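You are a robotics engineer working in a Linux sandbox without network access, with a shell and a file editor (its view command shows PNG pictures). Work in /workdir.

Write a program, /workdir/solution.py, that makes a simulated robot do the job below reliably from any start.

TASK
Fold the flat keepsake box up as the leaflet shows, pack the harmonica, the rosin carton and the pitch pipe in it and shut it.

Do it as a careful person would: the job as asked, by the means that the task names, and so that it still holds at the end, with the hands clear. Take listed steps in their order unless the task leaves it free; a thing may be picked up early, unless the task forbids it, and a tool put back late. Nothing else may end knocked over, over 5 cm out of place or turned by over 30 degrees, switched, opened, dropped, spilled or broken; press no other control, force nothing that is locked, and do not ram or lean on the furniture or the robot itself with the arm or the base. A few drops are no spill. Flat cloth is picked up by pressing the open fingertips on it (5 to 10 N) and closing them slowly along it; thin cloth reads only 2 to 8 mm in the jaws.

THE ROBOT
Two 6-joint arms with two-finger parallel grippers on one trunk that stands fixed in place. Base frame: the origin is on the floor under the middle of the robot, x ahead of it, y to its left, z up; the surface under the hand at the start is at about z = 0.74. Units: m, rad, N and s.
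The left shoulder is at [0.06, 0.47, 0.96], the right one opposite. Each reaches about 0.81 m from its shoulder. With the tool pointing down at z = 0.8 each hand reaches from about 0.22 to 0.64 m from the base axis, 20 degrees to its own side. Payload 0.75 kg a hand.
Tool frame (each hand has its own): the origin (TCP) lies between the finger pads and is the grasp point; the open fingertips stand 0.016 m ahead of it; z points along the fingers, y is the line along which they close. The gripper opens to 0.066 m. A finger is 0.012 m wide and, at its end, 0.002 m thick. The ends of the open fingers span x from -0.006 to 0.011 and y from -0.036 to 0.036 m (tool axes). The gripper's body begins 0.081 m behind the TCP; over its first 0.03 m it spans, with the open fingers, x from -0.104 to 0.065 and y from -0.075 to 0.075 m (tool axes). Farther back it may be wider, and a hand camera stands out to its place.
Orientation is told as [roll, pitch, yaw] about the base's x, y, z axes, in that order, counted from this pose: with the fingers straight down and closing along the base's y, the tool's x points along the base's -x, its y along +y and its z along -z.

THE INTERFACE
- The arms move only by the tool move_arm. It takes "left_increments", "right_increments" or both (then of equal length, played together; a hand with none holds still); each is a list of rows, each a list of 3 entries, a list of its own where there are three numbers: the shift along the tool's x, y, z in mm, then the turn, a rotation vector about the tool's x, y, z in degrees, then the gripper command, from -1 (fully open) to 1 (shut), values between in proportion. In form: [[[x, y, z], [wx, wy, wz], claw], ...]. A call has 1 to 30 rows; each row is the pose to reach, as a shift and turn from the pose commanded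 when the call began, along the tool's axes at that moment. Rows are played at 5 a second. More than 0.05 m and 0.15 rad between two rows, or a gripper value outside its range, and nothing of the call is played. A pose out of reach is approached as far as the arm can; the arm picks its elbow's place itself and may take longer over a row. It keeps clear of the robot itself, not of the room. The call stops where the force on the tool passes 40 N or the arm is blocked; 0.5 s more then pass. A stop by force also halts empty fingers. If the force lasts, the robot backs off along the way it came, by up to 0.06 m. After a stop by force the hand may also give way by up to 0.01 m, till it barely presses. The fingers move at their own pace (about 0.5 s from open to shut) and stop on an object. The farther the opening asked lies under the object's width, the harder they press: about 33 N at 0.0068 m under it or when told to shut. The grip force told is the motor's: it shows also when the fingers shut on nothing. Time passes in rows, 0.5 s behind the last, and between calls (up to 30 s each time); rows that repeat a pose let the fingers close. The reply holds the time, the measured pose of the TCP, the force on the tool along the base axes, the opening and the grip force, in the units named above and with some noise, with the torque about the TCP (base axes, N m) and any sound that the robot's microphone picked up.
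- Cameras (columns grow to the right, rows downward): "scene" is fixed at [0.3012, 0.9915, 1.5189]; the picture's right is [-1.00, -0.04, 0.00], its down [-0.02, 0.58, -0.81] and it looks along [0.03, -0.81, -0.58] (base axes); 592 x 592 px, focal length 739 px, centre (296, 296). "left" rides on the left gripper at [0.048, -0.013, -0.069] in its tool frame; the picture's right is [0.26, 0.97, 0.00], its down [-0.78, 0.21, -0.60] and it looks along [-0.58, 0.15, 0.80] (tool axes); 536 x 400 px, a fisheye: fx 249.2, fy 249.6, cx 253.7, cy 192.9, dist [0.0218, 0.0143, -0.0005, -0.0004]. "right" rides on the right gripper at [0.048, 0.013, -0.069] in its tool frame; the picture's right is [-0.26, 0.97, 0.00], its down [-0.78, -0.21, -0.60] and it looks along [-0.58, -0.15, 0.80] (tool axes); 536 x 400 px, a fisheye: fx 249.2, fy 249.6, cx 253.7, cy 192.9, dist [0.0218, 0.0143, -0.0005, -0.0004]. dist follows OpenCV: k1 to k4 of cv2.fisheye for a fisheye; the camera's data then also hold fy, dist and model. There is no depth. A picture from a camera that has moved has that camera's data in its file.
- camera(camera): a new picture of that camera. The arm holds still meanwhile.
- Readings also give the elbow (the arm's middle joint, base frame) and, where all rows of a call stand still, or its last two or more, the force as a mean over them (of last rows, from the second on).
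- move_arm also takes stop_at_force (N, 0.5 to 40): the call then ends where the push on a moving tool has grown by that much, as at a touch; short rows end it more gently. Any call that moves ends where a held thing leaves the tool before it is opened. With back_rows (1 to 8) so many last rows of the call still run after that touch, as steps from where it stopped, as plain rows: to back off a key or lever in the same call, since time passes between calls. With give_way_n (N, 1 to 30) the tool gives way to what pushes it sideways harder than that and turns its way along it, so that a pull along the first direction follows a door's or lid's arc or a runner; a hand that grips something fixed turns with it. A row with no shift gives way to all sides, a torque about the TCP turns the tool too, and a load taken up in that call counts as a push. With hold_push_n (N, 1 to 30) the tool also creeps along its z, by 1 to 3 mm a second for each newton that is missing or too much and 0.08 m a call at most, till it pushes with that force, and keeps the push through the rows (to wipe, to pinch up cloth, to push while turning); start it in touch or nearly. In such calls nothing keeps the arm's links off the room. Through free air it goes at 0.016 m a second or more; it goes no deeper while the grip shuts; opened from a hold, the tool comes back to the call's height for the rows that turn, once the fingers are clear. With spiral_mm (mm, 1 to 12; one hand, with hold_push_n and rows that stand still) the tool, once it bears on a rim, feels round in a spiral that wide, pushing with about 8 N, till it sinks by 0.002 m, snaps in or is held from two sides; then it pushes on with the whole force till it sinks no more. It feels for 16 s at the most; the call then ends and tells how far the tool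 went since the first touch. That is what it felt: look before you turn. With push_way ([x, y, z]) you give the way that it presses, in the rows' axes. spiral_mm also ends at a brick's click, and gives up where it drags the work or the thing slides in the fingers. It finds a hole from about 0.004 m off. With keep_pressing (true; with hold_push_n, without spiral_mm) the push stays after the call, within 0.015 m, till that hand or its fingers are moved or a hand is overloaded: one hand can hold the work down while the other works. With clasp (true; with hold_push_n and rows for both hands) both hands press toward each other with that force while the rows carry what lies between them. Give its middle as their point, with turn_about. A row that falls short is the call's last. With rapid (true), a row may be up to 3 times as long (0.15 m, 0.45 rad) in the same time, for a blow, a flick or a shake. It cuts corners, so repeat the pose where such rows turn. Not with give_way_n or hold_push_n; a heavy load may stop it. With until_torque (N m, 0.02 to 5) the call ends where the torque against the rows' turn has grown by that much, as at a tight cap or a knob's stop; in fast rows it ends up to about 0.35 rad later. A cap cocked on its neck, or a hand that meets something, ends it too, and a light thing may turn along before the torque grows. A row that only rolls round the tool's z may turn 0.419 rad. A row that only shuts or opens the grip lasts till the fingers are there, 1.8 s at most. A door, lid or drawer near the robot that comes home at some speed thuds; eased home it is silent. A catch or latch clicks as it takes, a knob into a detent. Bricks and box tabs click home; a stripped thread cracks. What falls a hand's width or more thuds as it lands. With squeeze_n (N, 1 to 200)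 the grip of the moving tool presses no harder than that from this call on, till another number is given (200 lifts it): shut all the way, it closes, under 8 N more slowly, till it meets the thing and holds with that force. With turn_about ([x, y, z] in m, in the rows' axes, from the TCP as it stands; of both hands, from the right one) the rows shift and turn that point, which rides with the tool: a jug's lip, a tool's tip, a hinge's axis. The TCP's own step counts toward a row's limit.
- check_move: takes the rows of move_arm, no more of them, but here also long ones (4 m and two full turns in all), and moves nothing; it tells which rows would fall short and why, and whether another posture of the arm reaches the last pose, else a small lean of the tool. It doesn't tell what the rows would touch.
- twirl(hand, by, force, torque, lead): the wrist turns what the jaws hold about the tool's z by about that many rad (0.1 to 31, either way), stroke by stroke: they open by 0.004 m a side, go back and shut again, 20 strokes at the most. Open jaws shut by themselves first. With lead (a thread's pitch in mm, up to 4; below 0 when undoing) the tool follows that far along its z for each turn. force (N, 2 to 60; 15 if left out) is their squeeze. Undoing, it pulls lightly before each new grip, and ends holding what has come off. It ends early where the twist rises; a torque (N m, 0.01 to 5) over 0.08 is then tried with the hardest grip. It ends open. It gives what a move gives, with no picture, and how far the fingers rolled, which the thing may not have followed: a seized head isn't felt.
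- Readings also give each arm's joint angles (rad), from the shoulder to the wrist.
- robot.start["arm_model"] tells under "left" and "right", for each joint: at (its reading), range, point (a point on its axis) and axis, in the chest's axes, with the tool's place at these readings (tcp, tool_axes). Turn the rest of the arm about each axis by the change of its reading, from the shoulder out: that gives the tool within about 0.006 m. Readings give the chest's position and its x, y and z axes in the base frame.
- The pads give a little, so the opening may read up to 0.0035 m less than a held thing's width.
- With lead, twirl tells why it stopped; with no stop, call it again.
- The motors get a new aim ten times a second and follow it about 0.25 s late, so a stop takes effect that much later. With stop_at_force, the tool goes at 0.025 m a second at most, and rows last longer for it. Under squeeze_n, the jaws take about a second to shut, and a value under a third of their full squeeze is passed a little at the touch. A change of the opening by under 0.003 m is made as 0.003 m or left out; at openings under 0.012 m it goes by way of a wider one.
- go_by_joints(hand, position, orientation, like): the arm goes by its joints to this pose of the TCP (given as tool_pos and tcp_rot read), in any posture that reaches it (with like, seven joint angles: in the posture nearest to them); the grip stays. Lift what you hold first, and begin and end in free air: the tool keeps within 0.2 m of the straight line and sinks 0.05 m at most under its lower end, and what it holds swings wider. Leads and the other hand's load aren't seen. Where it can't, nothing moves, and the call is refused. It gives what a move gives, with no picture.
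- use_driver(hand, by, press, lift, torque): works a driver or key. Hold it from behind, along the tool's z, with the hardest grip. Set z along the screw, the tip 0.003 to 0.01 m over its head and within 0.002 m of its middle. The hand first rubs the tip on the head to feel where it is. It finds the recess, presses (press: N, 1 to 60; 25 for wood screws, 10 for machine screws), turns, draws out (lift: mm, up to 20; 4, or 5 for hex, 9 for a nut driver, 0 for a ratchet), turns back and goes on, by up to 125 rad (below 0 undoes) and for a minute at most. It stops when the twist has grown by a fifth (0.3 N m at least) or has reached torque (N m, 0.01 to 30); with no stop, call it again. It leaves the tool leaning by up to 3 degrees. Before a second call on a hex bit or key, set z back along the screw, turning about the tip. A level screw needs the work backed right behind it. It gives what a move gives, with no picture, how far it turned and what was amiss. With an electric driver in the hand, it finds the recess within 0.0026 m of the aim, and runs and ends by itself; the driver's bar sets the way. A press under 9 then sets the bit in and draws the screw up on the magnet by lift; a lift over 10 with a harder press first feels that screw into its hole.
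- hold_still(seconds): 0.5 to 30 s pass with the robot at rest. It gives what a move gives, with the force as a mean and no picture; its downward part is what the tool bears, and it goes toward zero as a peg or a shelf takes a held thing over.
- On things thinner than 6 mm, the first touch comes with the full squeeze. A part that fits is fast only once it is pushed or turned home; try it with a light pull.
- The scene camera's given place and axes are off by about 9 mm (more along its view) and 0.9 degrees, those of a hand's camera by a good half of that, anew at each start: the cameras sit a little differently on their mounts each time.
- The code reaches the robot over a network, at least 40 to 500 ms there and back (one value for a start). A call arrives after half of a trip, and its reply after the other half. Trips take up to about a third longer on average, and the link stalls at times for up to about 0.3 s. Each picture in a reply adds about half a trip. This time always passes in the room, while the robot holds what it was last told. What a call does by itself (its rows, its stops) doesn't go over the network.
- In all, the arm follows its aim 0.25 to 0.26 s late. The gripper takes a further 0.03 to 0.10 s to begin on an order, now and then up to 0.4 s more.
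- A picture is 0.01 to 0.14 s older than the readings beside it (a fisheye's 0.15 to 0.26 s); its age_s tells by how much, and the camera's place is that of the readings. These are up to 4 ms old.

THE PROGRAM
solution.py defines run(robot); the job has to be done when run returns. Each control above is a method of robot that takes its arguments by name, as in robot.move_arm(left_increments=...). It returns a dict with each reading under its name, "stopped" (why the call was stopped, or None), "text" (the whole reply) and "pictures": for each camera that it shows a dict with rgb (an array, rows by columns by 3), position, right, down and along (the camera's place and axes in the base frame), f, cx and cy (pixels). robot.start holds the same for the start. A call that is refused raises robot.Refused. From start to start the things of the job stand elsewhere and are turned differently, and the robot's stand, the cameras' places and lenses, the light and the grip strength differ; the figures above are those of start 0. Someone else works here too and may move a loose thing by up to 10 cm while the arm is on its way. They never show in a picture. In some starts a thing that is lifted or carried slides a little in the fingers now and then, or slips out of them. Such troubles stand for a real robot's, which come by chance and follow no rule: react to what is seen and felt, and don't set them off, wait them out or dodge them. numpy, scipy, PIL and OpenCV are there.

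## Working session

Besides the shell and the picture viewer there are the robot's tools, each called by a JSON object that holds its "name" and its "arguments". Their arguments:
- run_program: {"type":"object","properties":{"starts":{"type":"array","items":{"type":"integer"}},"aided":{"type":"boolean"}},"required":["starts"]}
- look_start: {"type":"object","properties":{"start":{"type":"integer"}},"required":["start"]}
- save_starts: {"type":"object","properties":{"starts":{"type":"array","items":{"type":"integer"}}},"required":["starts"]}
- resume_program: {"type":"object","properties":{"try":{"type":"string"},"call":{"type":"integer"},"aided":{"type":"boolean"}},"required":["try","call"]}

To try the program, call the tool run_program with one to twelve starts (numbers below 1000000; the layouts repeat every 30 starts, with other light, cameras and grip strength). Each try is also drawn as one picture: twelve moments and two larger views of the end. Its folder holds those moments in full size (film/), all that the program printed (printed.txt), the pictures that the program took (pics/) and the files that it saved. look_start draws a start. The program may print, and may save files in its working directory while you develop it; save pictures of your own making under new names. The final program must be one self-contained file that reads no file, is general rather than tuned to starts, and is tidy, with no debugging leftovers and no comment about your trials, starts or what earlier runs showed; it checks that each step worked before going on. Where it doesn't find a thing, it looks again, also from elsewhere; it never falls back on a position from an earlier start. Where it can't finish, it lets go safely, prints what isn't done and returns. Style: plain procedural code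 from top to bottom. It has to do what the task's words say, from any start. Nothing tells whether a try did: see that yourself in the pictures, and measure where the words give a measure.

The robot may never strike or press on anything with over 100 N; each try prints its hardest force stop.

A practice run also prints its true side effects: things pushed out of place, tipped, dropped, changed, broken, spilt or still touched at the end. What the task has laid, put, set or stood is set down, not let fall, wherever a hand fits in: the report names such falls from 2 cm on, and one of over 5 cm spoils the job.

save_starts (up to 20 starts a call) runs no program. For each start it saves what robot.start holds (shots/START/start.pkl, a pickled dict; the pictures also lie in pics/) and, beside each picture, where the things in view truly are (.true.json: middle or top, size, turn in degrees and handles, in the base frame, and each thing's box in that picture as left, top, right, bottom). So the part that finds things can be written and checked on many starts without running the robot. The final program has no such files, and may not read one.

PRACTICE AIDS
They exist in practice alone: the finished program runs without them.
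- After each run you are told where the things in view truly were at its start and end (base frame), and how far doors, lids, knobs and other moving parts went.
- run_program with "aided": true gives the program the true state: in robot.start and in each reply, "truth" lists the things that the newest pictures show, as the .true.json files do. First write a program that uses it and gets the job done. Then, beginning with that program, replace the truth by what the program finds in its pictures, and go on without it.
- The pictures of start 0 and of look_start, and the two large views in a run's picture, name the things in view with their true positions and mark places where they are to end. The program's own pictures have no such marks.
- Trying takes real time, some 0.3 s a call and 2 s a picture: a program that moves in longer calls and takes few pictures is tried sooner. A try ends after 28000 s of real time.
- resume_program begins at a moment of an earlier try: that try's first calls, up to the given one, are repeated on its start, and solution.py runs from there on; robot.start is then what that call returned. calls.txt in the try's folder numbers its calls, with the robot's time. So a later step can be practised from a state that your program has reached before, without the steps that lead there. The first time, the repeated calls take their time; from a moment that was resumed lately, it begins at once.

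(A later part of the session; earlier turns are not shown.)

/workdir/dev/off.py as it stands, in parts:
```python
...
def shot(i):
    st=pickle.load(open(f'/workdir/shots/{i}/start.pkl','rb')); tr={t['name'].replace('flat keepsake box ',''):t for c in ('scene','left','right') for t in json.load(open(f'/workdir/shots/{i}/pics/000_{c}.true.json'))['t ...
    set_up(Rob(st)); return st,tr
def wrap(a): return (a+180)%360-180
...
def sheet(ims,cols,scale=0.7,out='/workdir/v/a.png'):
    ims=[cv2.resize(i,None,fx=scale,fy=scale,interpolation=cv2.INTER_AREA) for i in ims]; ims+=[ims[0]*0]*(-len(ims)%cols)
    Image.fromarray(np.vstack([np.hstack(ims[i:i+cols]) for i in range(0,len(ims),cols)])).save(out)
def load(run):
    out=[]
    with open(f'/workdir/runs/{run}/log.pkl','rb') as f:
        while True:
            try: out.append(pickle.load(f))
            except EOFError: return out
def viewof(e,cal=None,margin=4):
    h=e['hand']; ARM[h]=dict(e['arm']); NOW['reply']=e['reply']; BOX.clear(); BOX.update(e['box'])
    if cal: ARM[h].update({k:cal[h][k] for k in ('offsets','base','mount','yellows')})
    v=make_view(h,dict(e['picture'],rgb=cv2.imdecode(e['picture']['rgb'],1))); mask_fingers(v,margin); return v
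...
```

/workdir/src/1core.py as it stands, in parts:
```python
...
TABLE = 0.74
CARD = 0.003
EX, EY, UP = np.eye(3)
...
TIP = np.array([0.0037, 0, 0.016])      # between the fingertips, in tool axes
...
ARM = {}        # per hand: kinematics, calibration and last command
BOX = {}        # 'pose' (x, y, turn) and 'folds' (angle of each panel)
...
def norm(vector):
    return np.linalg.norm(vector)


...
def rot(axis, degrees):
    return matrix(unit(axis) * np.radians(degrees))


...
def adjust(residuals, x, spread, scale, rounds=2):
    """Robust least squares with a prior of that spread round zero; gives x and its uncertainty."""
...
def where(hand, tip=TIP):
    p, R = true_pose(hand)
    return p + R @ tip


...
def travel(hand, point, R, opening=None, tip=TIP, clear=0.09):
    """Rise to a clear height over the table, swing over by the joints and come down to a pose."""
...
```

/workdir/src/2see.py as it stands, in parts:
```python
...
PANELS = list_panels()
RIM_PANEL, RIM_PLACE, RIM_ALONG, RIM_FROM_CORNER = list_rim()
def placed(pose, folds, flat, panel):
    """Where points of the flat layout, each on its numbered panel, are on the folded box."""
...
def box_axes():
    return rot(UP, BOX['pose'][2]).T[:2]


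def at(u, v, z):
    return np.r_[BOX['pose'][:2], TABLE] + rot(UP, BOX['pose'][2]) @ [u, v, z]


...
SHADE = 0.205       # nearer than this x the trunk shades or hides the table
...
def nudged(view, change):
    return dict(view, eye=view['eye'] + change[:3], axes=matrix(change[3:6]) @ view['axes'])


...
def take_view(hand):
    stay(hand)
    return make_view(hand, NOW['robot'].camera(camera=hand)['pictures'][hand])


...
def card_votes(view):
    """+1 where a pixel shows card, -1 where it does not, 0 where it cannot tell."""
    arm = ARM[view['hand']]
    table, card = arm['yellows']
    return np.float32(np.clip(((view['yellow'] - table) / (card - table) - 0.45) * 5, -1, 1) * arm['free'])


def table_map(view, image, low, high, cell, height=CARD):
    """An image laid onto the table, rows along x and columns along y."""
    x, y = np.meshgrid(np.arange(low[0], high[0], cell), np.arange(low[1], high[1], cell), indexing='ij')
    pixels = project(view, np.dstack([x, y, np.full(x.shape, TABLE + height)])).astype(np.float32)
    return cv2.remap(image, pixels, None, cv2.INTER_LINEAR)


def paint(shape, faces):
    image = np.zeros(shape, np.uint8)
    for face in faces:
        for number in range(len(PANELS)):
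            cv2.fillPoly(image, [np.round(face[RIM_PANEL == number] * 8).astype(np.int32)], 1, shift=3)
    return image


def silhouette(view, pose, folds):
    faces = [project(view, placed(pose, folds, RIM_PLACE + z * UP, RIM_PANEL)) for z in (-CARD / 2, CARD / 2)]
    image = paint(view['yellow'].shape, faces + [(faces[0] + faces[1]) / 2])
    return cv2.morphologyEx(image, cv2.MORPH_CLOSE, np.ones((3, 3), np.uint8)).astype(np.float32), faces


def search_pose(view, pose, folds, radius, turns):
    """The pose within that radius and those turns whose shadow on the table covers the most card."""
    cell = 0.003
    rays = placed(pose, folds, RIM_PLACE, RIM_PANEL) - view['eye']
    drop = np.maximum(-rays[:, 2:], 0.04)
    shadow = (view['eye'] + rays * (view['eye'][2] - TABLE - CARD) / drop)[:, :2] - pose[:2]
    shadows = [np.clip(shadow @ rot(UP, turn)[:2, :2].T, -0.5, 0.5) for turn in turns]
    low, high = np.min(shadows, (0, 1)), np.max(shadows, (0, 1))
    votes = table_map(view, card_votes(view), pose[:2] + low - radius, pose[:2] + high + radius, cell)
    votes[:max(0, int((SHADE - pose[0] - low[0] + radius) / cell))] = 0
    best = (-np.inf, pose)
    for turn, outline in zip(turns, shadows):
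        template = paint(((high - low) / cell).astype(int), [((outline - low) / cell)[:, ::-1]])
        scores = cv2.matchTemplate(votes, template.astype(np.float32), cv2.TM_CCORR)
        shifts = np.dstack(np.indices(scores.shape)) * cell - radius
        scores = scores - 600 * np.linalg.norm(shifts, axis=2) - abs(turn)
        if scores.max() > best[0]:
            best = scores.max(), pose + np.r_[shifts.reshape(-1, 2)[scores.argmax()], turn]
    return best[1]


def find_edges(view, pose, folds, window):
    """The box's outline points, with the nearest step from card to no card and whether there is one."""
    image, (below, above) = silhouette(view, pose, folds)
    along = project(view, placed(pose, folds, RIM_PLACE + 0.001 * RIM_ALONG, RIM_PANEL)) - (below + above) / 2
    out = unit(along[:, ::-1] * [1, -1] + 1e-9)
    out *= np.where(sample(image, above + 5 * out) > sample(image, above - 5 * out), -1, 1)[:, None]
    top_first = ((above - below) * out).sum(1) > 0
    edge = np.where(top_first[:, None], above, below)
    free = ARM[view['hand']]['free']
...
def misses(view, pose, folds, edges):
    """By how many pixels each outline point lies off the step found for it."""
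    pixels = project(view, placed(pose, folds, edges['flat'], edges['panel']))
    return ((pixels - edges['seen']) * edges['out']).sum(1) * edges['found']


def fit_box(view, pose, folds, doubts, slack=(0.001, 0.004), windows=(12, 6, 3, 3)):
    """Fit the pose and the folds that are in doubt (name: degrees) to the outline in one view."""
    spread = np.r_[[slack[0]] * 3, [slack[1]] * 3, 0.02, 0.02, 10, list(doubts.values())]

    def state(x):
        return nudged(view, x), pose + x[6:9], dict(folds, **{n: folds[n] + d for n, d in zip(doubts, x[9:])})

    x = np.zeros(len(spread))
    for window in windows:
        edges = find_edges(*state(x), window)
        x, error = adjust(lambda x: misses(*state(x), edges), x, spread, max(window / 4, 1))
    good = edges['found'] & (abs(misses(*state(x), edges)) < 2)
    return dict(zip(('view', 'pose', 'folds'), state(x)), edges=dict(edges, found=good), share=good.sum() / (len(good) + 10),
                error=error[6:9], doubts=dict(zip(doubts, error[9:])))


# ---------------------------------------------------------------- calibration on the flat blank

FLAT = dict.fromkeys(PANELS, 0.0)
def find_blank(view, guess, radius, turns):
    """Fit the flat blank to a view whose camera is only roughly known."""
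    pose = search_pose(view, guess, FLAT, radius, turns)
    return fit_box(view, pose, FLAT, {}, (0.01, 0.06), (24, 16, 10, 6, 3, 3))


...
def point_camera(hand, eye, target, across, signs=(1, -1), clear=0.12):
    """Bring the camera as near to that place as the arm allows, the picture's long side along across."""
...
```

```bash
cd /workdir; cat dev/lib2.py; echo ------; cat dev/e14.py; echo -----; cat dev/e21.py; echo ----; cat dev/e20.py; echo ----; cat dev/fake.py; ls runs | tail -30
```

```text
import re, numpy as np, cv2, pickle, json, os, time
from scipy.spatial.transform import Rotation as Rot
np.set_printoptions(suppress=True, precision=1, linewidth=200)
R0 = np.diag([-1.0, 1.0, -1.0]); J=[0,1,3,4,5,6]; HANDS=('left','right')
DEAD=np.array([2.0,12.6,7.0,3.0,3.5,3.5])/1000; SAG=np.array([0,35,18,40,10,0])/1000
S = {}
KP=np.array([86,340,290,22,75,20.])
def rv(w):
    t=np.linalg.norm(w)
    if t<1e-12: return np.eye(3)
    k=w/t; K=np.array([[0,-k[2],k[1]],[k[2],0,-k[0]],[-k[1],k[0],0]]); return np.eye(3)+np.sin(t)*K+(1-np.cos(t))*K@K
def rot(axis, deg):
    a = {'x':[1,0,0],'y':[0,1,0],'z':[0,0,1]}[axis] if isinstance(axis,str) else np.array(axis)/np.linalg.norm(axis)
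    return rv(np.array(a,float)*np.radians(deg))
def logr(R): return Rot.from_matrix(R).as_rotvec()
def lean(az,tilt,yaw): return rot([-np.sin(np.radians(az)),np.cos(np.radians(az)),0],tilt)@rot('z',yaw)@R0
def model(m):
    o=np.array([0,0,0.96]); ax=np.array(m['axis'])[J]; ax/=np.linalg.norm(ax,axis=1)[:,None]
    return dict(at=np.array(m['at'])[J],pt=np.array(m['point'])[J]+o,ax=ax,tcp=np.array(m['tcp'])+o,R=Rot.from_matrix(np.array(m['tool_axes']).T).as_matrix(),rng=np.array(m['range'])[J])
def fk(m,q):
    R=np.eye(3); t=np.zeros(3); A=[];P=[]
    for i in range(6):
        A.append(R@m['ax'][i]); P.append(R@m['pt'][i]+t)
        Ri=rv(m['ax'][i]*(q[i]-m['at'][i])); t=t+R@(m['pt'][i]-Ri@m['pt'][i]); R=R@Ri
    p=R@m['tcp']+t; A=np.array(A);P=np.array(P)
    return p,R@m['R'],np.vstack([np.cross(A,p-P).T,A.T])
def ik(m,p,R,q):
    q=np.array(q,float)
    for i in range(40):
        pp,RR,Jc=fk(m,q); e=np.r_[p-pp,logr(R@RR.T)]
        if np.abs(e).max()<1e-5: break
        d=np.linalg.solve(Jc.T@Jc+1e-6*np.eye(6),Jc.T@e); q+=d*min(1,0.3/np.abs(d).max())
    return q,np.abs(e).max()<1e-4 and (q>m['rng'][:,0]+0.03).all() and (q<m['rng'][:,1]-0.03).all() and q[2]>0.4
def read_pose(r, h): return np.array(r[h+'_tool_pos'],float), Rot.from_euler('xyz', r[h+'_tcp_rot']).as_matrix() @ R0
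CAL={(0.386,"right"):([-0.7,-0.3,0.2,3.8,-1.3,-2.2],[-2.3,-5.9,-1.9],-0.7),(0.386,'left'):([-2.3,-0.3,-0.1,5.7,0.3,0.8],[-5,0,0.1],-0.8),
     (0.344,'right'):([0.5,-0.4,0.4,-0.3,-1.4,-0.6],[-0.3,-2.7,-3.1],-0.6),(0.344,'left'):([-0.3,0.3,-0.1,0.7,0.1,0.2],[-1.3,0.3,2.2],-0.2)}
def init(robot,start):
    S['robot']=robot; S['log']=[]; S['last']=robot.start
    st=pickle.load(open('/workdir/shots/%d/start.pkl'%start,'rb')); key={19:0.386,16:0.344}[start]
    for h in HANDS:
        m=model(st['arm_model'][h]); c=CAL[key,h]
        a=S[h]=dict(m=m,dq=np.radians(c[0]),base=np.array(c[1])/1000,side=np.zeros(6),bias=np.zeros(6),g=-1.0)
        a['q']=ik(m,*read_pose(robot.start,h),m['at'])[0]; a['qd']=a['q'].copy()
        p=np.array(robot.start[h+'_tool_pos']); a['cmd']=(p+[0,0,0.007],R0.copy()); a['aim']=true_pose(h)
def true_pose(h):
    a=S[h]; p,R,_=fk(a['m'],a['q']+a['dq']); return p+a['base'],R
def interp(a,b,t): return a[0]+(b[0]-a[0])*t, rv(logr(b[1]@a[1].T)*t)@a[1]
def play(paths, free=False, **kw):
    n=max(len(v) for v in paths.values()); plan={}
    for h,v in paths.items():
        a=S[h]; out=[]; q=a['qd']; side=a['side'].copy(); last=a['cmd']
        for row in list(v)+[v[-1]]*(n-len(v)):
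            p,R,g=row[:3]; F=np.array(row[3] if len(row)>3 else [0,0,0.]); at=row[4] if len(row)>4 else TIP
            qn,ok=ik(a['m'],p-a['base'],R,q+a['dq']); qn=qn-a['dq']
            if not ok: raise Exception('unreachable %s %s %s'%(h,p*1000,qn))
            side=np.clip(side+(qn-q)/0.0007,-1,1); q=qn
            Jc=fk(a['m'],q)[2]; e=(Jc[:3].T@F+Jc[3:].T@np.cross(R@at,F))/KP
            side=np.clip(side+(e-a.get('e',0*e))/0.002,-1,1); a['e']=e
            if F[2]<0:
                Jt=Jc[2]+np.cross(R@at,EZ)@Jc[3:]; fz=np.linalg.solve(Jc.T,KP*side*DEAD)[2]; e=e-Jt*fz*min(1,-F[2]/10)/KP
            pc,Rc,_=fk(a['m'],q+e+side*DEAD+SAG*Jc[2]+a['bias']); out.append((pc,Rc,g,q,side,(p,R)))
        plan[h]=out
    fine={h:[] for h in plan}
    for i in range(n):
        prev={h:(plan[h][i-1][:2] if i else S[h]['cmd']) for h in plan}
        k=int(max(max(np.linalg.norm(plan[h][i][0]-prev[h][0])/0.045,np.linalg.norm(logr(plan[h][i][1]@prev[h][1].T))/0.14) for h in plan))+1
        for h in plan: fine[h]+=[interp(prev[h],plan[h][i],(j+1)/k)+plan[h][i][2:] for j in range(k)]
    plan=fine; n=len(fine[h])
    i=0
    while i<n:
        args={}
        for h,v in plan.items():
            p0,Rr=S[h]['cmd']; x=v[i]; k=int(max(np.linalg.norm(x[0]-p0)/0.047,np.linalg.norm(logr(x[1]@Rr.T))/0.145))
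            assert k==0 or len(plan)==1
            if k: v[i:i]=[interp((p0,Rr),x,(j+1)/(k+1))+x[2:] for j in range(k)]; n+=k
            args[h+'_increments']=[[(Rr.T@(x[0]-p0)*1000).tolist(), np.degrees(logr(Rr.T@x[1])).tolist(), float(x[2])] for x in v[i:i+30]]
        r=S['robot'].move_arm(**args,**kw); S['last']=r
        for h in HANDS: S[h]['q']=ik(S[h]['m'],*read_pose(r,h),np.array(r[h+'_joint angles'])[J])[0]
        for h,v in plan.items():
            x=v[i:i+30][-1]; S[h].update(cmd=x[:2],g=x[2],qd=x[3],side=x[4],aim=x[5])
        odd=[l for l in r['text'].split('\n') if l and not re.match('clock|left|right|chest|stops so|stopped',l)]
        if odd: print('ODD',[l[:150] for l in odd])
        if 'out of reach' in r['text']: raise Exception([l for l in r['text'].split('\n') if 'out of reach' in l])
        if r['stopped']:
            print('STOPPED',r['stopped'][:90],r[h+'_ft_force'])
            for h in plan: S[h].update(cmd=read_pose(r,h),qd=S[h]['q'].copy(),aim=true_pose(h))
            if 'held thing' in r['stopped'] and not S.get('carry'):
                i=min(n-1,i+int(re.search(r'row (\d+)',r['stopped']).group(1))-1); continue
            break
        i+=30
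    if free:
        for h in plan:
            a=S[h]; a['bias']+=np.where(abs(a['side'])>0.99,a['qd']-a['q'],0)*0.8; a['qd']=a['q'].copy()
    return r
def line(a,b,g,step=0.025,turn=0.1):
    n=int(np.ceil(max(np.linalg.norm(b[0]-a[0])/step, np.linalg.norm(logr(b[1]@a[1].T))/turn,1)))
    return [interp(a,b,(i+1)/n)+(g,) for i in range(n)]
TIP=np.array([0.0037,0,0.016])
def path(h,ways,g=None,tip=TIP,step=0.025):
    a=S[h]; cur=(a['aim'][0]+a['aim'][1]@tip,a['aim'][1]); out=[]; g=a['g'] if g is None else g
    for w in ways:
        nxt=(np.array(w[0],float),cur[1] if w[1] is None else w[1]); g=w[2] if len(w)>2 else g
        out+=line(cur,nxt,g,step); cur=nxt
    return [(p-R@tip,R,g) for p,R,g in out]
def go(h,p,R=None,g=None,tip=TIP,step=0.025,hold=0,free=False,**kw):
    pa=path(h,[(p,R)],g,tip,step); return play({h:pa+[pa[-1]]*hold},free,**kw)
def settle(h,n=2):
    for i in range(n): play({h:[S[h]['aim']+(S[h]['g'],)]*2},True)
def show(h,tag=''):
    p,R=true_pose(h); a=S[h]; r=S['last']
    print(tag,h[0],'err',(p-a['aim'][0])*1000,np.degrees(logr(R@a['aim'][1].T)),'F',r[h+'_ft_force'],'w',r[h+'_grip_width'])
def truth(r=None):
    S.setdefault('tr',{}).update({x['name'].replace('flat keepsake box ',''):x for x in (r or S['last']).get('truth',[])}); return S['tr']
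def snap(c):
    r=S['robot'].camera(camera=c); r['reading']=S['last']; r['true']={h:true_pose(h) for h in HANDS}; S['log'].append(r); truth(r); S['last']=dict(S['last'],truth=r.get('truth',[])); return r
def angles(r=None):
    t=truth(r); b=t.get('flat keepsake box',{})
    return ' '.join('%s=%.0f'%(''.join(w[0] for w in k.split()) if ' ' in k else k,v['now']) for k,v in sorted(t.items()) if abs(v.get('now',0))>0.5)+' | %s %s %s'%(b.get('centre'),b.get('yaw'),b.get('tilt'))
def dump(): pickle.dump(S['log'],open('log.pkl','wb'))

def press(h,N,n=4,d=(0,0,-1)):
    a=S[h]; return play({h:[a['aim']+(a['g'],np.array(d)*N*(i+1)/n) for i in range(n)]})
def say(*a):
    with open('notes.txt','a') as f: print(*a,file=f)
def tippos(h,tip=TIP): p,R=true_pose(h); return p+R@tip
EZ=np.array([0,0,1.])
def frame():
    b=truth()['flat keepsake box']; c=np.array(b['centre']); th=b['yaw']-180; c[2]=0.74
    return (lambda u,v,z: c+rot('z',th)@[u,v,z]),th
def down(y): return np.array([np.cross(y,-EZ),y,-EZ]).T
def width(h): return S['last'][h+'_grip_width']
def stay(h,g,n=3,F=(0,0,0),**kw): return play({h:[S[h]['aim']+(g,np.array(F,float))]*n},**kw)
------
def run(robot):
    resume(robot,'062_start19','entered'); h='right'
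    go('left',tippos('left')+[0,0.08,0.03]); snap('left'); tuck(); snap('left')
    liftoff(h); snap(h); print('off',lidst()); go(h,[0.33,-0.2,1.0],down(np.array([1.,0,0]))); go('left',[0.33,0.15,0.95]); S['robot'].hold_still(seconds=20); snap(h); snap('left'); snap('scene'); print('off',lidst())
    dump()
-----
def first(h,hinge,nrm,s,W,name,T=30,sq=12,A=3,Dk=0.00015,tmax=13,gap=0.006):
    B,th=frame(); P=B(*hinge,0.003); n=rot('z',th)@[*nrm,0]; e1=np.cross(n,EZ); N=24
    RR=lambda t: rot(e1,t)@down(s*n)
    row=lambda t,w,g,A=0,D=0: (Q-n*D+EZ*0.002*sn(max(t,0))-RR(t)@tipat(-s,w),RR(t),g,-EZ*N-n*A,tipat(-s,w))
    Fz=lambda: S['last'][h+'_ft_force'][2]
    d=0.066-W-gap; Q=P-n*d; w=0.066; out=tipat(s,w); inn=tipat(-s,w); E=Q+n*w; E[2]=0.74; t=-6
    travel(h,E+[0,0,0.03],RR(t),-1,out,0.78); go(h,E+[0,0,0.012],tip=out,free=True); settle(h,1)
    go(h,E,tip=out,step=0.004); play({h:[(E-RR(t)@out,RR(t),-1,-EZ*x,out) for x in (6,12,18,22)]}); z0=tippos(h,out)[2]; Q[2]=z0+0.003; t=-2.2
    zo=lambda: (tippos(h,tipat(s,width(h)))[2]-z0)*1000
    def st():
        i=tippos(h,tipat(-s,width(h))); C=frame()[0](*hinge,0.003); F=np.array(S['last'][h+'_ft_force'])
        return ' |a%.0f sl%.1f w%.1f f%.0f in%.0f c%.0f N%.0f z%.0f/%.0f'%(ang(name),zo()-W*1000*sn(ang(name)),width(h)*1000,ff(h),(i-C)@n*1000,(C-P)@n*1000,N,F[2],np.linalg.norm(F))
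    msg='T%d sq%d A%d z0 %.1f F%.0f'%(T,sq,A,z0*1000-740,Fz())
    for i in range(10):
        play({h:[row(t,w,-1)]*2}); e=zo(); err=T-Fz(); N=np.clip(N+0.7*err,15,45)
        if 0.3<e<0.9 and abs(err)<3: break
        t+=0.4 if e<=0.3 else (0.55-e)/1.15
    Q[2]=tippos(h,inn)[2]; wc=d+W; g=claw(wc-0.014); msg+=' t%.1f n%d zi%.1f'%(t,i,(Q[2]-z0)*1000)+st()
    for i in range(6):
        w1=width(h); x=max(wc,w1-0.005) if i==0 else w1; r=play({h:[row(t,x,g,A*(i>0))]*3},squeeze_n=sq); N=np.clip(N+0.7*(T-Fz()),15,45)
        if i and width(h)>w1-0.0005: break
    wc=width(h)+0.0005; msg+=st()
    for x in (tmax/3,tmax*2/3,tmax):
        play({h:[row(t+x-y,wc,g,A,Dk*(x-y)) for y in (3,1.5,0)]}); msg+=st(); N=np.clip(N+0.7*(T-Fz()),15,45)
        if ff(h)<2: break
    w=width(h); tt=t+x; Q=tippos(h,tipat(-s,width(h))); N=14
    play({h:[row(tt,x,claw(x)) for x in np.linspace(min(w+0.004,0.066),0.066,3)]})
    go(h,tippos(h)+[0,0,0.012],step=0.003); print(msg)
def run(robot):
    resume(robot,'037_start19','near'); h='right'
    a=((-0.0915,-0.02),(-1,0),1,0.0515,'right side')
    for k in (dict(),dict(),dict(sq=10),dict(sq=10,A=0,Dk=0),dict(T=27,sq=10,A=0),dict(sq=15,A=0)): first(h,*a,**k)
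----
def first(h,hinge,nrm,s,W,name,N=26,sq=14,A=5,D=0.006,tmax=24,gap=0.005):
    B,th=frame(); P=B(*hinge,0.003); n=rot('z',th)@[*nrm,0]; sn=lambda a: np.sin(np.radians(a)); cs=lambda a: np.cos(np.radians(a))
    RR=lambda t: rot(np.cross(n,EZ),t)@down(s*n)
    row=lambda t,w,N,g,A=0,D=0: (Q-n*D+EZ*0.002*sn(max(t,0))-RR(t)@tipat(-s,w),RR(t),g,-EZ*N-n*A)
    rel=lambda: (tippos(h,tipat(-s,width(h)))-frame()[0](*hinge,0.003))@n*1000
    d=0.066-W-gap; Q=P-n*d; w=0.066; out=tipat(s,w); inn=tipat(-s,w); E=Q+n*w; E[2]=0.74; t=-6
    go(h,E+[0,0,0.05],RR(t),g=-1,tip=out,free=True); go(h,E+[0,0,0.012],tip=out,free=True); settle(h,1); snap(h)
    go(h,E,tip=out,step=0.004); press(h,14); z0=E[2]=tippos(h,out)[2]; t=-2.2
    play({h:[(E-RR(x)@out,RR(x),-1,-EZ*N) for x in (-5,-4,-3)]})
    for i in range(10):
        play({h:[(E-RR(t)@out,RR(t),-1,-EZ*N)]*2}); e=(tippos(h,out)[2]-z0)*1000
        if 0.3<e<0.9: break
        t+=0.4 if e<=0.3 else (0.5-e)/1.15
    Q=S[h]['aim'][0]+S[h]['aim'][1]@inn; Q[2]=tippos(h,inn)[2]; wc=d+W; a0=ang(name); g=claw(wc-0.016)
    for i in range(6):
        w1=width(h); x=max(wc,w1-0.005) if i==0 else w1; r=play({h:[row(t,x,N,g,A*(i>0))]*3},squeeze_n=sq)
        if i and width(h)>w1-0.0005: break
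    wc=width(h)+0.0005; zo=lambda: (tippos(h,tipat(s,width(h)))[2]-z0)*1000; e1=np.cross(n,EZ)
    msg='%s N%d sq%d A%d D%d a0 %.0f w %.1f in %.1f |'%(name,N,sq,A,D*1000,a0,wc*1000,rel()); i0=tippos(h,tipat(-s,width(h))); o0=tippos(h,tipat(s,width(h)))
    for x in range(6,tmax+1,6):
        r=play({h:[row(t+y,wc,N,g,A,D*y/tmax) for y in np.arange(x-4.5,x+0.1,1.5)]}); i1=tippos(h,tipat(-s,width(h)))-i0; o1=tippos(h,tipat(s,width(h)))-o0
        msg+=' %.0f:w%.1f n%.1f e%.1f/%.1f'%(ang(name),width(h)*1000,i1@n*1000,i1@e1*1000,(o1-i1)@e1*1000); tt=t+x
        if ff(h)<2: break
    msg+=' in %.1f F%s'%(rel(),np.round(r[h+'_ft_force'])); Q=tippos(h,tipat(-s,width(h))); w=width(h)
    play({h:[row(tt,x,14,claw(x)) for x in np.linspace(min(w+0.004,0.066),0.066,3)]+[row(x,0.066,10,-1) for x in np.linspace(tt,0,5)]})
    liftoff(h,0.05); print(msg,'rest %.1f'%ang(name))
def tries(h,a,ks):
    for k in ks:
        first(h,*a,**k)
        if ang(a[4])>2: break
def run(robot):
    init(Count(robot),19); h='right'; ks=[dict(sq=9,A=-3,D=-0.004),dict(sq=9,A=0,D=0),dict(sq=9),dict(sq=14),dict(sq=18,N=30)]
    tries(h,((0.087,-0.255),(1,0),-1,0.0425,'left lid wing'),ks)
    tries(h,((0,-0.330),(0,-1),1,0.042,'lid flap'),ks)
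    drag(h,(0.42,-0.225),0)
    tries(h,((0.0915,-0.02),(1,0),-1,0.0515,'left side'),ks)
    tries(h,((-0.0915,-0.02),(-1,0),1,0.0515,'right side'),ks)
----
"""Kinematic stand-in robot with rendered silhouettes, to catch slips in the code without a try."""
import sys,pickle,json,os,io,contextlib,time,traceback
import numpy as np, cv2
from scipy.spatial.transform import Rotation as Rot
n=int(sys.argv[1]); st=pickle.load(open(f'/workdir/shots/{n}/start.pkl','rb'))
tr={t['name']:t for c in ('scene','left','right') for t in json.load(open(f'/workdir/shots/{n}/pics/000_{c}.true.json'))['things']}
G={}; exec(compile(open('/workdir/solution.py').read(),'/workdir/solution.py','exec'),G)
M={}; exec(compile(open('/workdir/solution.py').read(),'/workdir/solution.py','exec'),M)
b=tr['flat keepsake box']; W=dict(pose=np.r_[b['centre'][:2],b['yaw']%360-180],folds=dict(M['FLAT']))
class Robot:
    class Refused(Exception): pass
    start=st
    def __init__(s):
        M['set_up'](s); s.r=dict(st); s.cmd={h:M['ARM'][h]['command'] for h in M['HANDS']}; s.q={h:M['ARM'][h]['q'] for h in M['HANDS']}; s.n=0
    def move_arm(s,**k):
        s.r=dict(s.r); s.n+=1; s.r['clock']+=0.5+0.2*max(len(v) for kk,v in k.items() if 'incr' in kk)
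        for h in M['HANDS']:
            rows=k.get(h+'_increments')
            if not rows: continue
            p0,R0=s.cmd[h]; prev=s.cmd[h]; assert len(rows)<=30
            for d,w,g in rows:
                cur=(p0+R0@np.array(d)/1000,R0@M['matrix'](np.radians(w)))
                assert np.linalg.norm(cur[0]-prev[0])<0.05 and np.linalg.norm(M['rotvec'](cur[1]@prev[1].T))<0.15 and -1<=g<=1,('row too long',h,cur[0]-prev[0])
                prev=cur; qc=M['inverse'](h,*cur,s.q[h])[0]; qc=qc-M['SAG']*M['forward'](h,qc)[2][2]; s.q[h]=np.clip(s.q[h],qc-M['FRICTION'],qc+M['FRICTION'])
            s.cmd[h]=cur; p,R,_=M['forward'](h,s.q[h]); s.r[h+'_tool_pos']=list(p); s.r[h+'_tcp_rot']=list(Rot.from_matrix(R@M['FINGERS_DOWN']).as_euler('xyz')); s.r[h+'_joint angles']=list(np.insert(s.q[h],2,0)); s.r[h+"_grip_width"]=(1-g)*0.033; s.r[h+"_finger_force"]=10
        return s.r
    def camera(s,camera):
        h=camera; M['ARM'][h]['q']=s.q[h]; M['NOW']['reply']=s.r; v=M['_make_view'](h,st['pictures'][h]); m=M['silhouette'](v,W['pose'],W['folds'])[0][...,None]
        return dict(text='',pictures={h:dict(st['pictures'][h],rgb=np.uint8(m*[220,170,110]+(1-m)*[95,65,52]))})
os.makedirs('/tmp/dry',exist_ok=True); os.chdir('/tmp/dry'); G['make_view']=G['_make_view']; G['fit_mount']=lambda *a:1; G['W']=W
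r=Robot(); exec(os.environ.get('PRE',''),G); G['run'](r); print('dry ok',r.n,'moves',r.r['clock'])
040_start19
041_start19
042_start19
043_start19
044_start19
045_start19
046_start19
047_start19
048_start19
049_start19
050_start19
051_start19
052_start19
053_start19
054_start19
055_start19
056_start19
057_start19
058_start19
059_start19
060_start19
061_start19
062_start19
063_start19
064_start1
064_start21
064_start24
064_start27
064_start5
064_start9
```

```bash
cd /workdir; python3 --version; cp -r src /workdir/dev/src_bak1; python3 - <<'E'
import re
s=open('src/2see.py').read()
a=s.index('def search_pose'); b=s.index('def find_edges')
s=s[:a]+'''def search_pose(views, pose, folds, radius, turns):
    """The pose within that radius and those turns whose shadows on the table cover the most card."""
    cell = 0.003
    size = int(2 * radius / cell)
    shifts = np.dstack(np.indices((size, size))) * cell - radius
    scores = -600 * np.linalg.norm(shifts, axis=2) - abs(turns)[:, None, None]
    for view in views:
        rays = placed(pose, folds, RIM_PLACE, RIM_PANEL) - view['eye']
        drop = np.maximum(-rays[:, 2:], 0.04)
        shadow = (view['eye'] + rays * (view['eye'][2] - TABLE - CARD) / drop)[:, :2] - pose[:2]
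        shadows = [np.clip(shadow @ rot(UP, turn)[:2, :2].T, -0.5, 0.5) for turn in turns]
        low, high = np.min(shadows, (0, 1)), np.max(shadows, (0, 1))
        votes = table_map(view, card_votes(view), pose[:2] + low - radius, pose[:2] + high + radius, cell)
        votes[:max(0, int((SHADE - pose[0] - low[0] + radius) / cell))] = 0
        for score, outline in zip(scores, shadows):
            template = paint(((high - low) / cell).astype(int), [((outline - low) / cell)[:, ::-1]])
            score += cv2.matchTemplate(votes, template.astype(np.float32), cv2.TM_CCORR)[:size, :size]
    turn, i, j = np.unravel_index(scores.argmax(), scores.shape)
    return pose + np.r_[shifts[i, j], turns[turn]]


def search_fold(views, pose, folds, name, expected, doubt):
    """The angle of one panel at which the box covers the most card."""
    angles = np.arange(max(expected - 3 * doubt, -20 if 'ear' in name else 0), min(expected + 3 * doubt, 120), 3)
    scores = -15 * ((angles - expected) / doubt) ** 2
    for view in views:
        votes = card_votes(view)
        scores += [(votes * silhouette(view, pose, dict(folds, **{name: angle}))[0]).sum() for angle in angles]
    return angles[scores.argmax()]


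'''+s[b:]
a=s.index('def fit_box'); b=s.index('# ---------------------------------------------------------------- calibration')
s=s[:a]+'''def fit_box(views, pose, folds, doubts, slack=(0.001, 0.004), windows=(10, 6, 3, 3)):
    """Fit the pose and the folds that are in doubt (name: degrees) to the outline in these views."""
    spread = np.r_[0.02, 0.02, 10, list(doubts.values()), np.tile(np.repeat(slack, 3), len(views))]

    def states(x):
        changed = dict(folds, **{name: folds[name] + change for name, change in zip(doubts, x[3:])})
        return [(nudged(view, own), pose + x[:3], changed) for view, own in zip(views, x[3 + len(doubts):].reshape(-1, 6))]

    def residuals(x):
        return np.concatenate([misses(*state, own) for state, own in zip(states(x), edges)])

    x = np.zeros(len(spread))
    for window in windows:
        edges = [find_edges(*state, window) for state in states(x)]
        x, error = adjust(residuals, x, spread, max(window / 4, 1))
    for state, own in zip(states(x), edges):
        own['found'] &= abs(misses(*state, own)) < 2
    found = np.concatenate([own['found'] for own in edges])
    return dict(zip(('view', 'pose', 'folds'), states(x)[0]), edges=edges[0], share=found.sum() / (len(found) + 10),
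                error=error[:3], doubts=dict(zip(doubts, error[3:])), all=list(zip(states(x), edges)))


def read_box(views, doubts, turn):
    """Find the box near where it was, turned by up to that much, and measure the folds in doubt."""
    pose, folds = BOX['pose'], dict(BOX['folds'])
    doubts = dict({name: 4 if 'ear' in name else 2 for name in PANELS if abs(folds[name]) > 2}, **doubts)
    for radius, turns in ((0.13, np.arange(-turn, turn + 1, 3)), (0.02, np.arange(-3, 3.1, 1.5))):
        pose = search_pose(views, pose, folds, radius, turns)
        for name, doubt in doubts.items():
            if doubt >= 8:
                folds[name] = search_fold(views, pose, folds, name, BOX['folds'][name], doubt)
    return fit_box(views, pose, folds, {name: min(doubt, 10) for name, doubt in doubts.items()})


'''+s[b:]
s=s.replace('''    pose = search_pose(view, guess, FLAT, radius, turns)
    return fit_box(view, pose''','''    pose = search_pose([view], guess, FLAT, radius, turns)
    return fit_box([view], pose''')
open('src/2see.py','w').write(s)
E
cat dev/layouts.py; grep -h "ear .* s-\?1 w" runs/*/printed.txt | cut -c1-150 | tail -8
```

```text
Python 3.13.15
import json,numpy as np,cv2
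S=1000
im=np.full((1250,800,3),255,np.uint8)
f=lambda x,y:(int((0.9-x)*0+ (x-0.1)*S),int((0.55-y)*S))
def rectp(c,s,yaw):
    a=np.radians(yaw);R=np.array([[np.cos(a),-np.sin(a)],[np.sin(a),np.cos(a)]])
    return np.array([np.array(c[:2])+R@[i*s[0]/2,j*s[1]/2] for i,j in((1,1),(1,-1),(-1,-1),(-1,1))])
for x in np.arange(0.1,0.9,0.1): cv2.line(im,f(x,.55),f(x,-.7),(220,220,220)); cv2.putText(im,'%.1f'%x,f(x,.53),0,0.4,0)
for y in np.arange(-.7,.55,0.1): cv2.line(im,f(.1,y),f(.9,y),(220,220,220)); cv2.putText(im,'%.1f'%y,f(.1,y),0,0.4,0)
for n in range(30):
    T={t['name']:t for c in('scene','left','right') for t in json.load(open(f'shots/{n}/pics/000_{c}.true.json'))['things']}
    for k,col in(('harmonica',(200,0,0)),('rosin carton',(0,160,0)),('pitch pipe',(0,0,220)),('box leaflet',(0,0,0))):
        if k not in T: print(n,'no',k); continue
        t=T[k]; P=rectp(t['centre'],t['size'],t['yaw'])
        if k=='box leaflet':
            i=np.argsort(P[:,0])[:2]; cv2.line(im,f(*P[i[0]]),f(*P[i[1]]),col,1,cv2.LINE_AA); cv2.putText(im,str(n),f(*P[i[np.argmin(P[i,1])]]),0,0.35,col)
            b=T['flat keepsake box']; print(n,'box',b['centre'][:2],(b['yaw']%360)-180,'tent',np.round(P[i],2).tolist(),[x for x in T if 'keepsake' not in x and x not in('harmonica','rosin carton','pitch pipe','box leaflet')])
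        else: cv2.polylines(im,[np.array([f(*p) for p in P])],True,col,1,cv2.LINE_AA)
    cv2.circle(im,f(*T['flat keepsake box']['centre'][:2]),3,(0,140,200),-1)
for y in(.47,-.47): cv2.circle(im,f(.06,y),590,(200,0,200),1)
cv2.imwrite('v/a.png',cv2.resize(im,None,fx=0.75,fy=0.75,interpolation=cv2.INTER_AREA))
left back ear -11 s-1 w1.8 [43/43 side91 w1.8 e[ 0.1 -0.2 -0.4]] [98/98 side90 w1.8 e[0.4 0.6 0.3]] [152/152 side90 w1.8 e[-0.2  1.8  0.4]] lbe=79 lfe
right back ear -9 s1 w1.8 [45/45 side92 w1.8 e[1.2 0.6 1.7]] [93/95 side92 w2.2 e[-0.3 -4.9  1.4]] [151/151 side93 w2.0 e[ 1.6 -4.   1.4]] lbe=79 lfe=
right front ear -9 s1 w1.8 [44/44 side90 w1.8 e[-1.7 -0.5  0. ]] [98/98 side90 w1.8 e[-1.8  0.1  0.1]] [150/151 side90 w1.8 e[-0.2 -0.1 -0.1]] lbe=79 
left front ear -11 s-1 w2.0 [43/43 side91 w1.8 e[-2.2  1.9 -0.7]] [97/98 side92 w1.8 e[-1.6  1.5 -0.7]] [151/152 side92 w1.8 e[-1.9  2.2  0.9]] lbe=79
```

```bash
cd /workdir; cat > /tmp/lay.py <<'E'
exec(open('/workdir/dev/off.py').read())
ims=[]
for i in range(30):
    st,tr=shot(i); b=tr['flat keepsake box']; pose=np.r_[b['centre'][:2],b['yaw']%360-180]
    im=np.full((330,200,3),60,np.uint8); f=lambda p: np.int32(np.c_[(p[:,0]-0.15)*333,(0.42-p[:,1])*333])
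    def blank(pose,col):
        P=placed(pose,FLAT,RIM_PLACE,RIM_PANEL)
        for n in range(len(PANELS)): cv2.fillPoly(im,[f(P[RIM_PANEL==n])],col)
    for k in np.linspace(0,1,8): blank(pose+(np.array([0.35,-0.17,0])-pose)*k,(110,90,60))
    blank(pose,(220,170,110)); cv2.rectangle(im,tuple(f(np.array([[0.2,0.11]]))[0]),tuple(f(np.array([[0.52,-0.5]]))[0]),(0,200,255),1)
    for n,(L,W),col in (('harmonica',(0.1,0.027),(255,255,255)),('rosin carton',(0.052,0.034),(0,255,0)),('pitch pipe',(0.05,0.05),(255,0,0))):
        t=[v for k,v in tr.items() if n.split()[0] in k][0]; c=np.array(t['centre']); R=rot(UP,t['yaw'])
        cv2.fillPoly(im,[f(np.array([c+R@[a*L/2,b*W/2,0] for a,b in ((1,1),(1,-1),(-1,-1),(-1,1))]))],col)
    cv2.putText(im,str(i),(3,320),0,0.6,(255,255,0),2); ims.append(im)
sheet(ims,10,0.8)
E
python3 /tmp/lay.py
```

```text
(no output)
```

View /workdir/v/a.png

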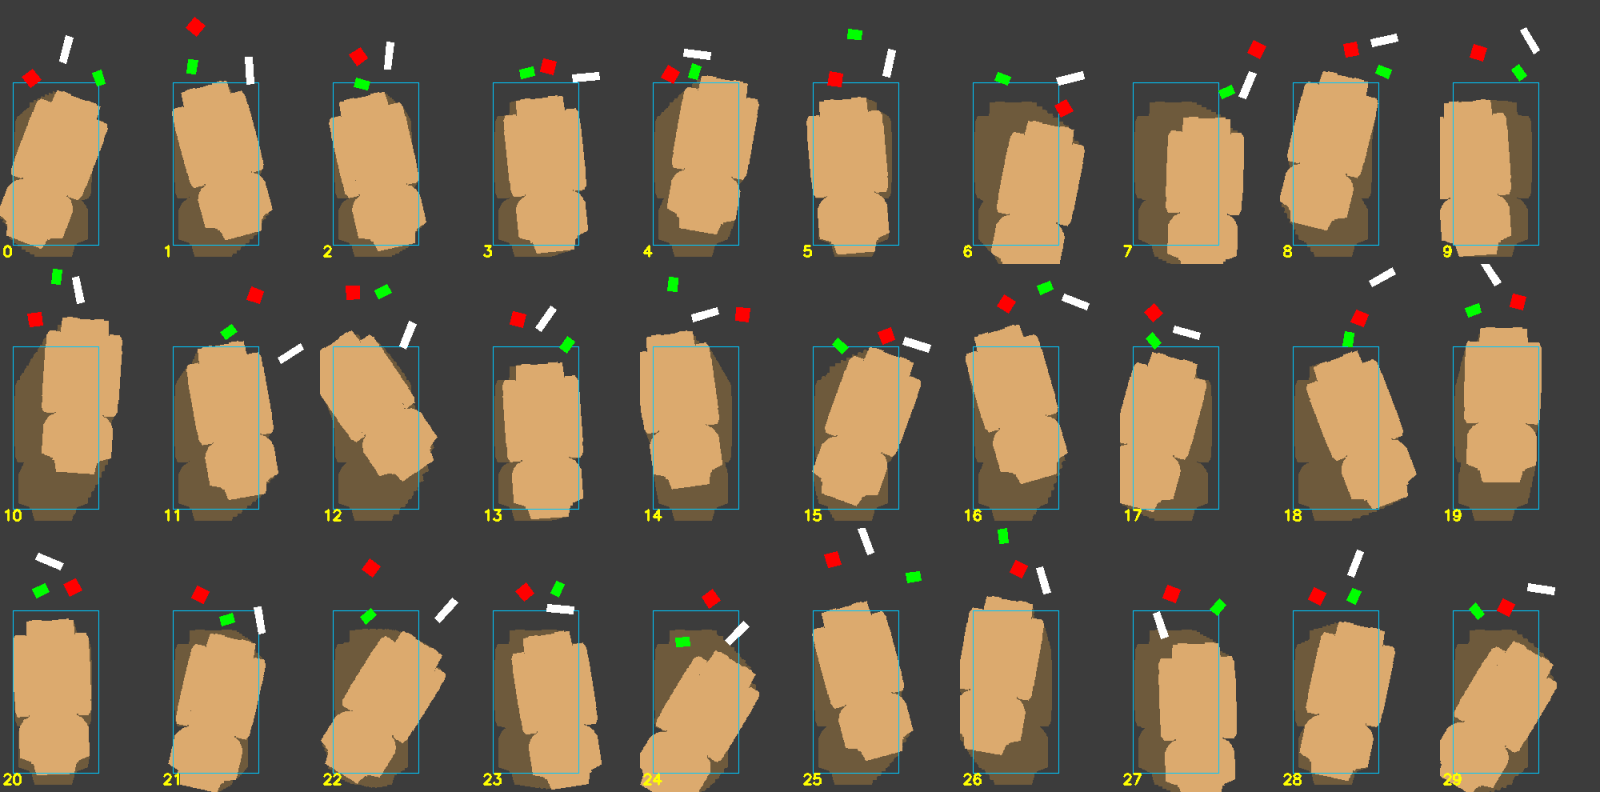

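```bash
cd /workdir; cat > src/4look.py <<'E'


# ---------------------------------------------------------------- looking at the box

def box_top():
    return placed(BOX['pose'], BOX['folds'], RIM_PLACE, RIM_PANEL)[:, 2].max() - TABLE


def over(hand, point, R, opening=None, tip=TIP):
    """Travel to a pose, high enough to pass over the box as it stands."""
    travel(hand, point, R, opening, tip, max(box_top() + 0.03, 0.06))


def look(hand, eyes, target, doubts=None, height=0.33):
    """Measure the box's pose and the folds in doubt from eyes (u, v); look from elsewhere if that fails."""
    for du, dv, dz, turn in ((0, 0, 0, 12), (0.03, -0.03, 0.04, 24), (-0.03, 0.04, 0.06, 45), (0.02, 0.02, -0.04, 45)):
        views = []
        for u, v in eyes:
            point_camera(hand, at(u + du, v + dv, height + dz), at(*target, 0), box_axes()[1], clear=box_top() + 0.035)
            views.append(take_view(hand))
        fit = read_box(views, doubts or {}, turn)
        moved = norm(fit['pose'][:2] - BOX['pose'][:2])
        noted(fit, doubts)
        if fit['share'] > 0.6 and fit['error'][:2].max() < 0.003:
            BOX.update(pose=fit['pose'], folds=fit['folds'])
            if moved < 0.05:
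                return
        elif fit['share'] > 0.4:
            BOX['pose'] = fit['pose']
    raise RuntimeError('the box was lost from sight')


def look_over(hand, doubts=None):
    look(hand, [(0, -0.03)], (0, -0.04), doubts)


def look_at_fold(hand, name, doubt, others=None):
    """Look at a panel from inside and outside its hinge, which between them show any angle."""
    _, hinge, out, outline = PANELS[name]
    out, middle = np.array(out), np.mean(outline, 0)
    middle = middle + out * (out @ (hinge - middle))
    eyes = sorted([middle - 0.17 * out, middle + 0.08 * out], key=lambda eye: norm(at(*eye, 0) - where(hand)))
    look(hand, eyes, 0.6 * middle - [0, 0.02], dict(others or {}, **{name: doubt}))
    return BOX['folds'][name]


# ---------------------------------------------------------------- looking for the things to pack

THINGS = {      # length, width, grip in N, place (u, v) in the box
    'harmonica': (0.1, 0.027, 20, (0.036, 0)),
    'rosin carton': (0.052, 0.034, 8, (-0.025, -0.045)),
    'pitch pipe': (0.054, 0.054, 15, (-0.022, 0.025))}
THICK = 0.018
SEEN = {}       # per thing: its middle and the direction of its length


def thing_votes(view, name):
    """+1 where a pixel has that thing's colour, -1 where it has not, 0 where the fingers are."""
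    free = ARM[view['hand']]['free']
    red, green, blue = np.moveaxis(np.log(view['rgb'] + 8), 2, 0)
    tints = [red - green, green - blue, green]
    bare = (card_votes(view) < -0.9) & (abs(view['yellow'] - ARM[view['hand']]['yellows'][0]) < 0.05)
    redder, yellower, lighter = [tint - np.median(tint[bare]) for tint in tints]
    margin = {'harmonica': np.min([lighter - 0.25, 3 * (0.09 - yellower), -2 * (redder + 0.06)], 0),
              'rosin carton': yellower - redder - 0.38,
              'pitch pipe': redder - 0.28}[name]
    return np.float32(np.clip(margin * 8, -1, 1) * free)


def match_thing(views, name, low, high, cell):
    """How well, where and how turned a thing's shape best matches its colour in that part of the table."""
    length, breadth = THINGS[name][:2]
    height = THICK * (0.7 if name == 'rosin carton' else 1)
    votes = sum(table_map(view, thing_votes(view, name), low, high, cell, height) for view in views)
    votes /= np.maximum(sum(table_map(view, ARM[view['hand']]['free'], low, high, cell, height) for view in views), 1)
    half = int((length / 2 + 0.02) / cell)
    grid = np.dstack(np.mgrid[-half:half + 1, -half:half + 1]) * cell
    best = (-np.inf, None, None)
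    for turn in range(0, 180, 3) if length > breadth else [0]:
        axes = rot(UP, turn)
        outside = (abs(grid @ axes[:2, :2]) - [length / 2, breadth / 2]).max(2)
        if length == breadth:
            outside = np.linalg.norm(grid, axis=2) - length / 2
        core = np.clip(0.5 - outside / 0.004, 0, 1)
        ring = np.clip((0.014 - outside) / 0.004, 0, 1) - core
        scores = cv2.filter2D(votes, -1, np.float32(core / core.sum() - ring / ring.sum()) / 2)
        if scores.max() > best[0]:
            place = low + np.array(np.unravel_index(scores.argmax(), scores.shape)) * cell
            best = scores.max(), np.r_[place, TABLE], axes[:, 0]
    return best
E
cat > /tmp/t1.py <<'E'
exec(open('/workdir/dev/off.py').read())
for r in (1,5,9,21,24,27):
    st,tr=shot(r); L=[e for e in load(f'064_start{r}') if e['tag']=='items']; vs=[viewof(e) for e in L]
    for n in THINGS:
        t0=time.time(); s,p,d=match_thing(vs,n,np.array([0.2,-0.1]),np.array([0.74,0.48]),0.003); t=tr[n]
        one=[match_thing([v],n,p[:2]-0.09,p[:2]+0.09,0.0015) for v in vs]
        print(r,n,'%.2f'%s,(p-t['centre'])[:2]*1000,'%.0f'%(wrap(2*(np.degrees(np.arctan2(d[1],d[0]))-t['yaw']))/2),'| single',[(round(float(o[0]),2),tuple(np.round((o[1]-p)[:2]*1000).astype(int).tolist())) for o in one],'%.1fs'%(time.time()-t0))
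E
python3 /tmp/t1.py
```

```text
1 harmonica 0.78 [-8.  9.] 0 | single [(0.8, (2, 0)), (0.81, (2, -4)), (0.8, (0, 0)), (0.65, (3, 2))] 0.6s
1 rosin carton 0.87 [-8.  7.] 2 | single [(0.88, (0, -2)), (0.0, (-90, -90)), (0.49, (-2, 2)), (0.3, (2, -3))] 0.4s
1 pitch pipe 0.44 [-11.   6.] 41 | single [(0.62, (0, 0)), (0.09, (54, 63)), (0.11, (43, 31)), (0.0, (-90, -90))] 0.1s
5 harmonica 0.79 [1. 5.] 0 | single [(0.8, (-2, -3)), (0.8, (0, -2)), (0.78, (-2, -6)), (0.58, (0, 0))] 0.5s
5 rosin carton 0.88 [1. 0.] 0 | single [(0.89, (0, 2)), (0.18, (55, -79)), (0.89, (0, 0)), (0.0, (-90, -90))] 0.4s
5 pitch pipe 0.59 [1. 0.] 9 | single [(0.65, (0, 0)), (0.0, (-90, -90)), (0.23, (51, 6)), (0.57, (0, 0))] 0.0s
9 harmonica 0.80 [ 9. -5.] -1 | single [(0.78, (-3, 5)), (0.81, (0, 2)), (0.81, (-1, 3)), (0.2, (-55, -55))] 0.5s
9 rosin carton 0.88 [ 7. -4.] -1 | single [(0.67, (0, 3)), (0.62, (2, 2)), (0.88, (0, 0)), (0.9, (0, 2))] 0.4s
9 pitch pipe 0.61 [ 7. -1.] 17 | single [(0.62, (0, 0)), (0.0, (-90, -90)), (0.59, (0, 0)), (0.11, (-90, -39))] 0.0s
21 harmonica 0.82 [ 9. -6.] -1 | single [(0.25, (3, -3)), (0.83, (0, 2)), (0.84, (2, 0)), (0.82, (0, 2))] 0.5s
21 rosin carton 0.87 [ 8. -6.] -1 | single [(0.38, (-9, 5)), (0.16, (35, -90)), (0.85, (2, 0)), (0.89, (0, 0))] 0.4s
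21 pitch pipe 0.60 [ 9. -5.] -65 | single [(0.69, (0, 2)), (0.0, (-90, -90)), (0.22, (0, -2)), (0.26, (0, 5))] 0.0s
24 harmonica 0.73 [ 1. 11.] 2 | single [(0.2, (-90, 55)), (0.78, (2, 0)), (0.73, (-3, 2)), (0.8, (0, -3))] 0.5s
24 rosin carton 0.83 [3. 4.] 3 | single [(0.88, (-2, -2)), (0.0, (-90, -90)), (0.24, (8, 11)), (0.6, (-2, 2))] 0.4s
24 pitch pipe 0.67 [2. 7.] -35 | single [(0.65, (-1, -3)), (0.12, (12, -90)), (0.69, (-1, 0)), (0.61, (0, -3))] 0.0s
27 harmonica 0.81 [-6.  1.] 0 | single [(0.8, (0, 2)), (0.0, (-90, -90)), (0.25, (60, 42)), (0.81, (0, 0))] 0.5s
27 rosin carton 0.86 [-4.  2.] -1 | single [(0.81, (2, 0)), (0.89, (2, 0)), (0.86, (2, -2)), (0.88, (2, 0))] 0.4s
27 pitch pipe 0.64 [-6.  1.] 21 | single [(0.71, (0, 0)), (0.07, (58, 88)), (0.48, (2, -3)), (0.24, (0, 3))] 0.0s
```

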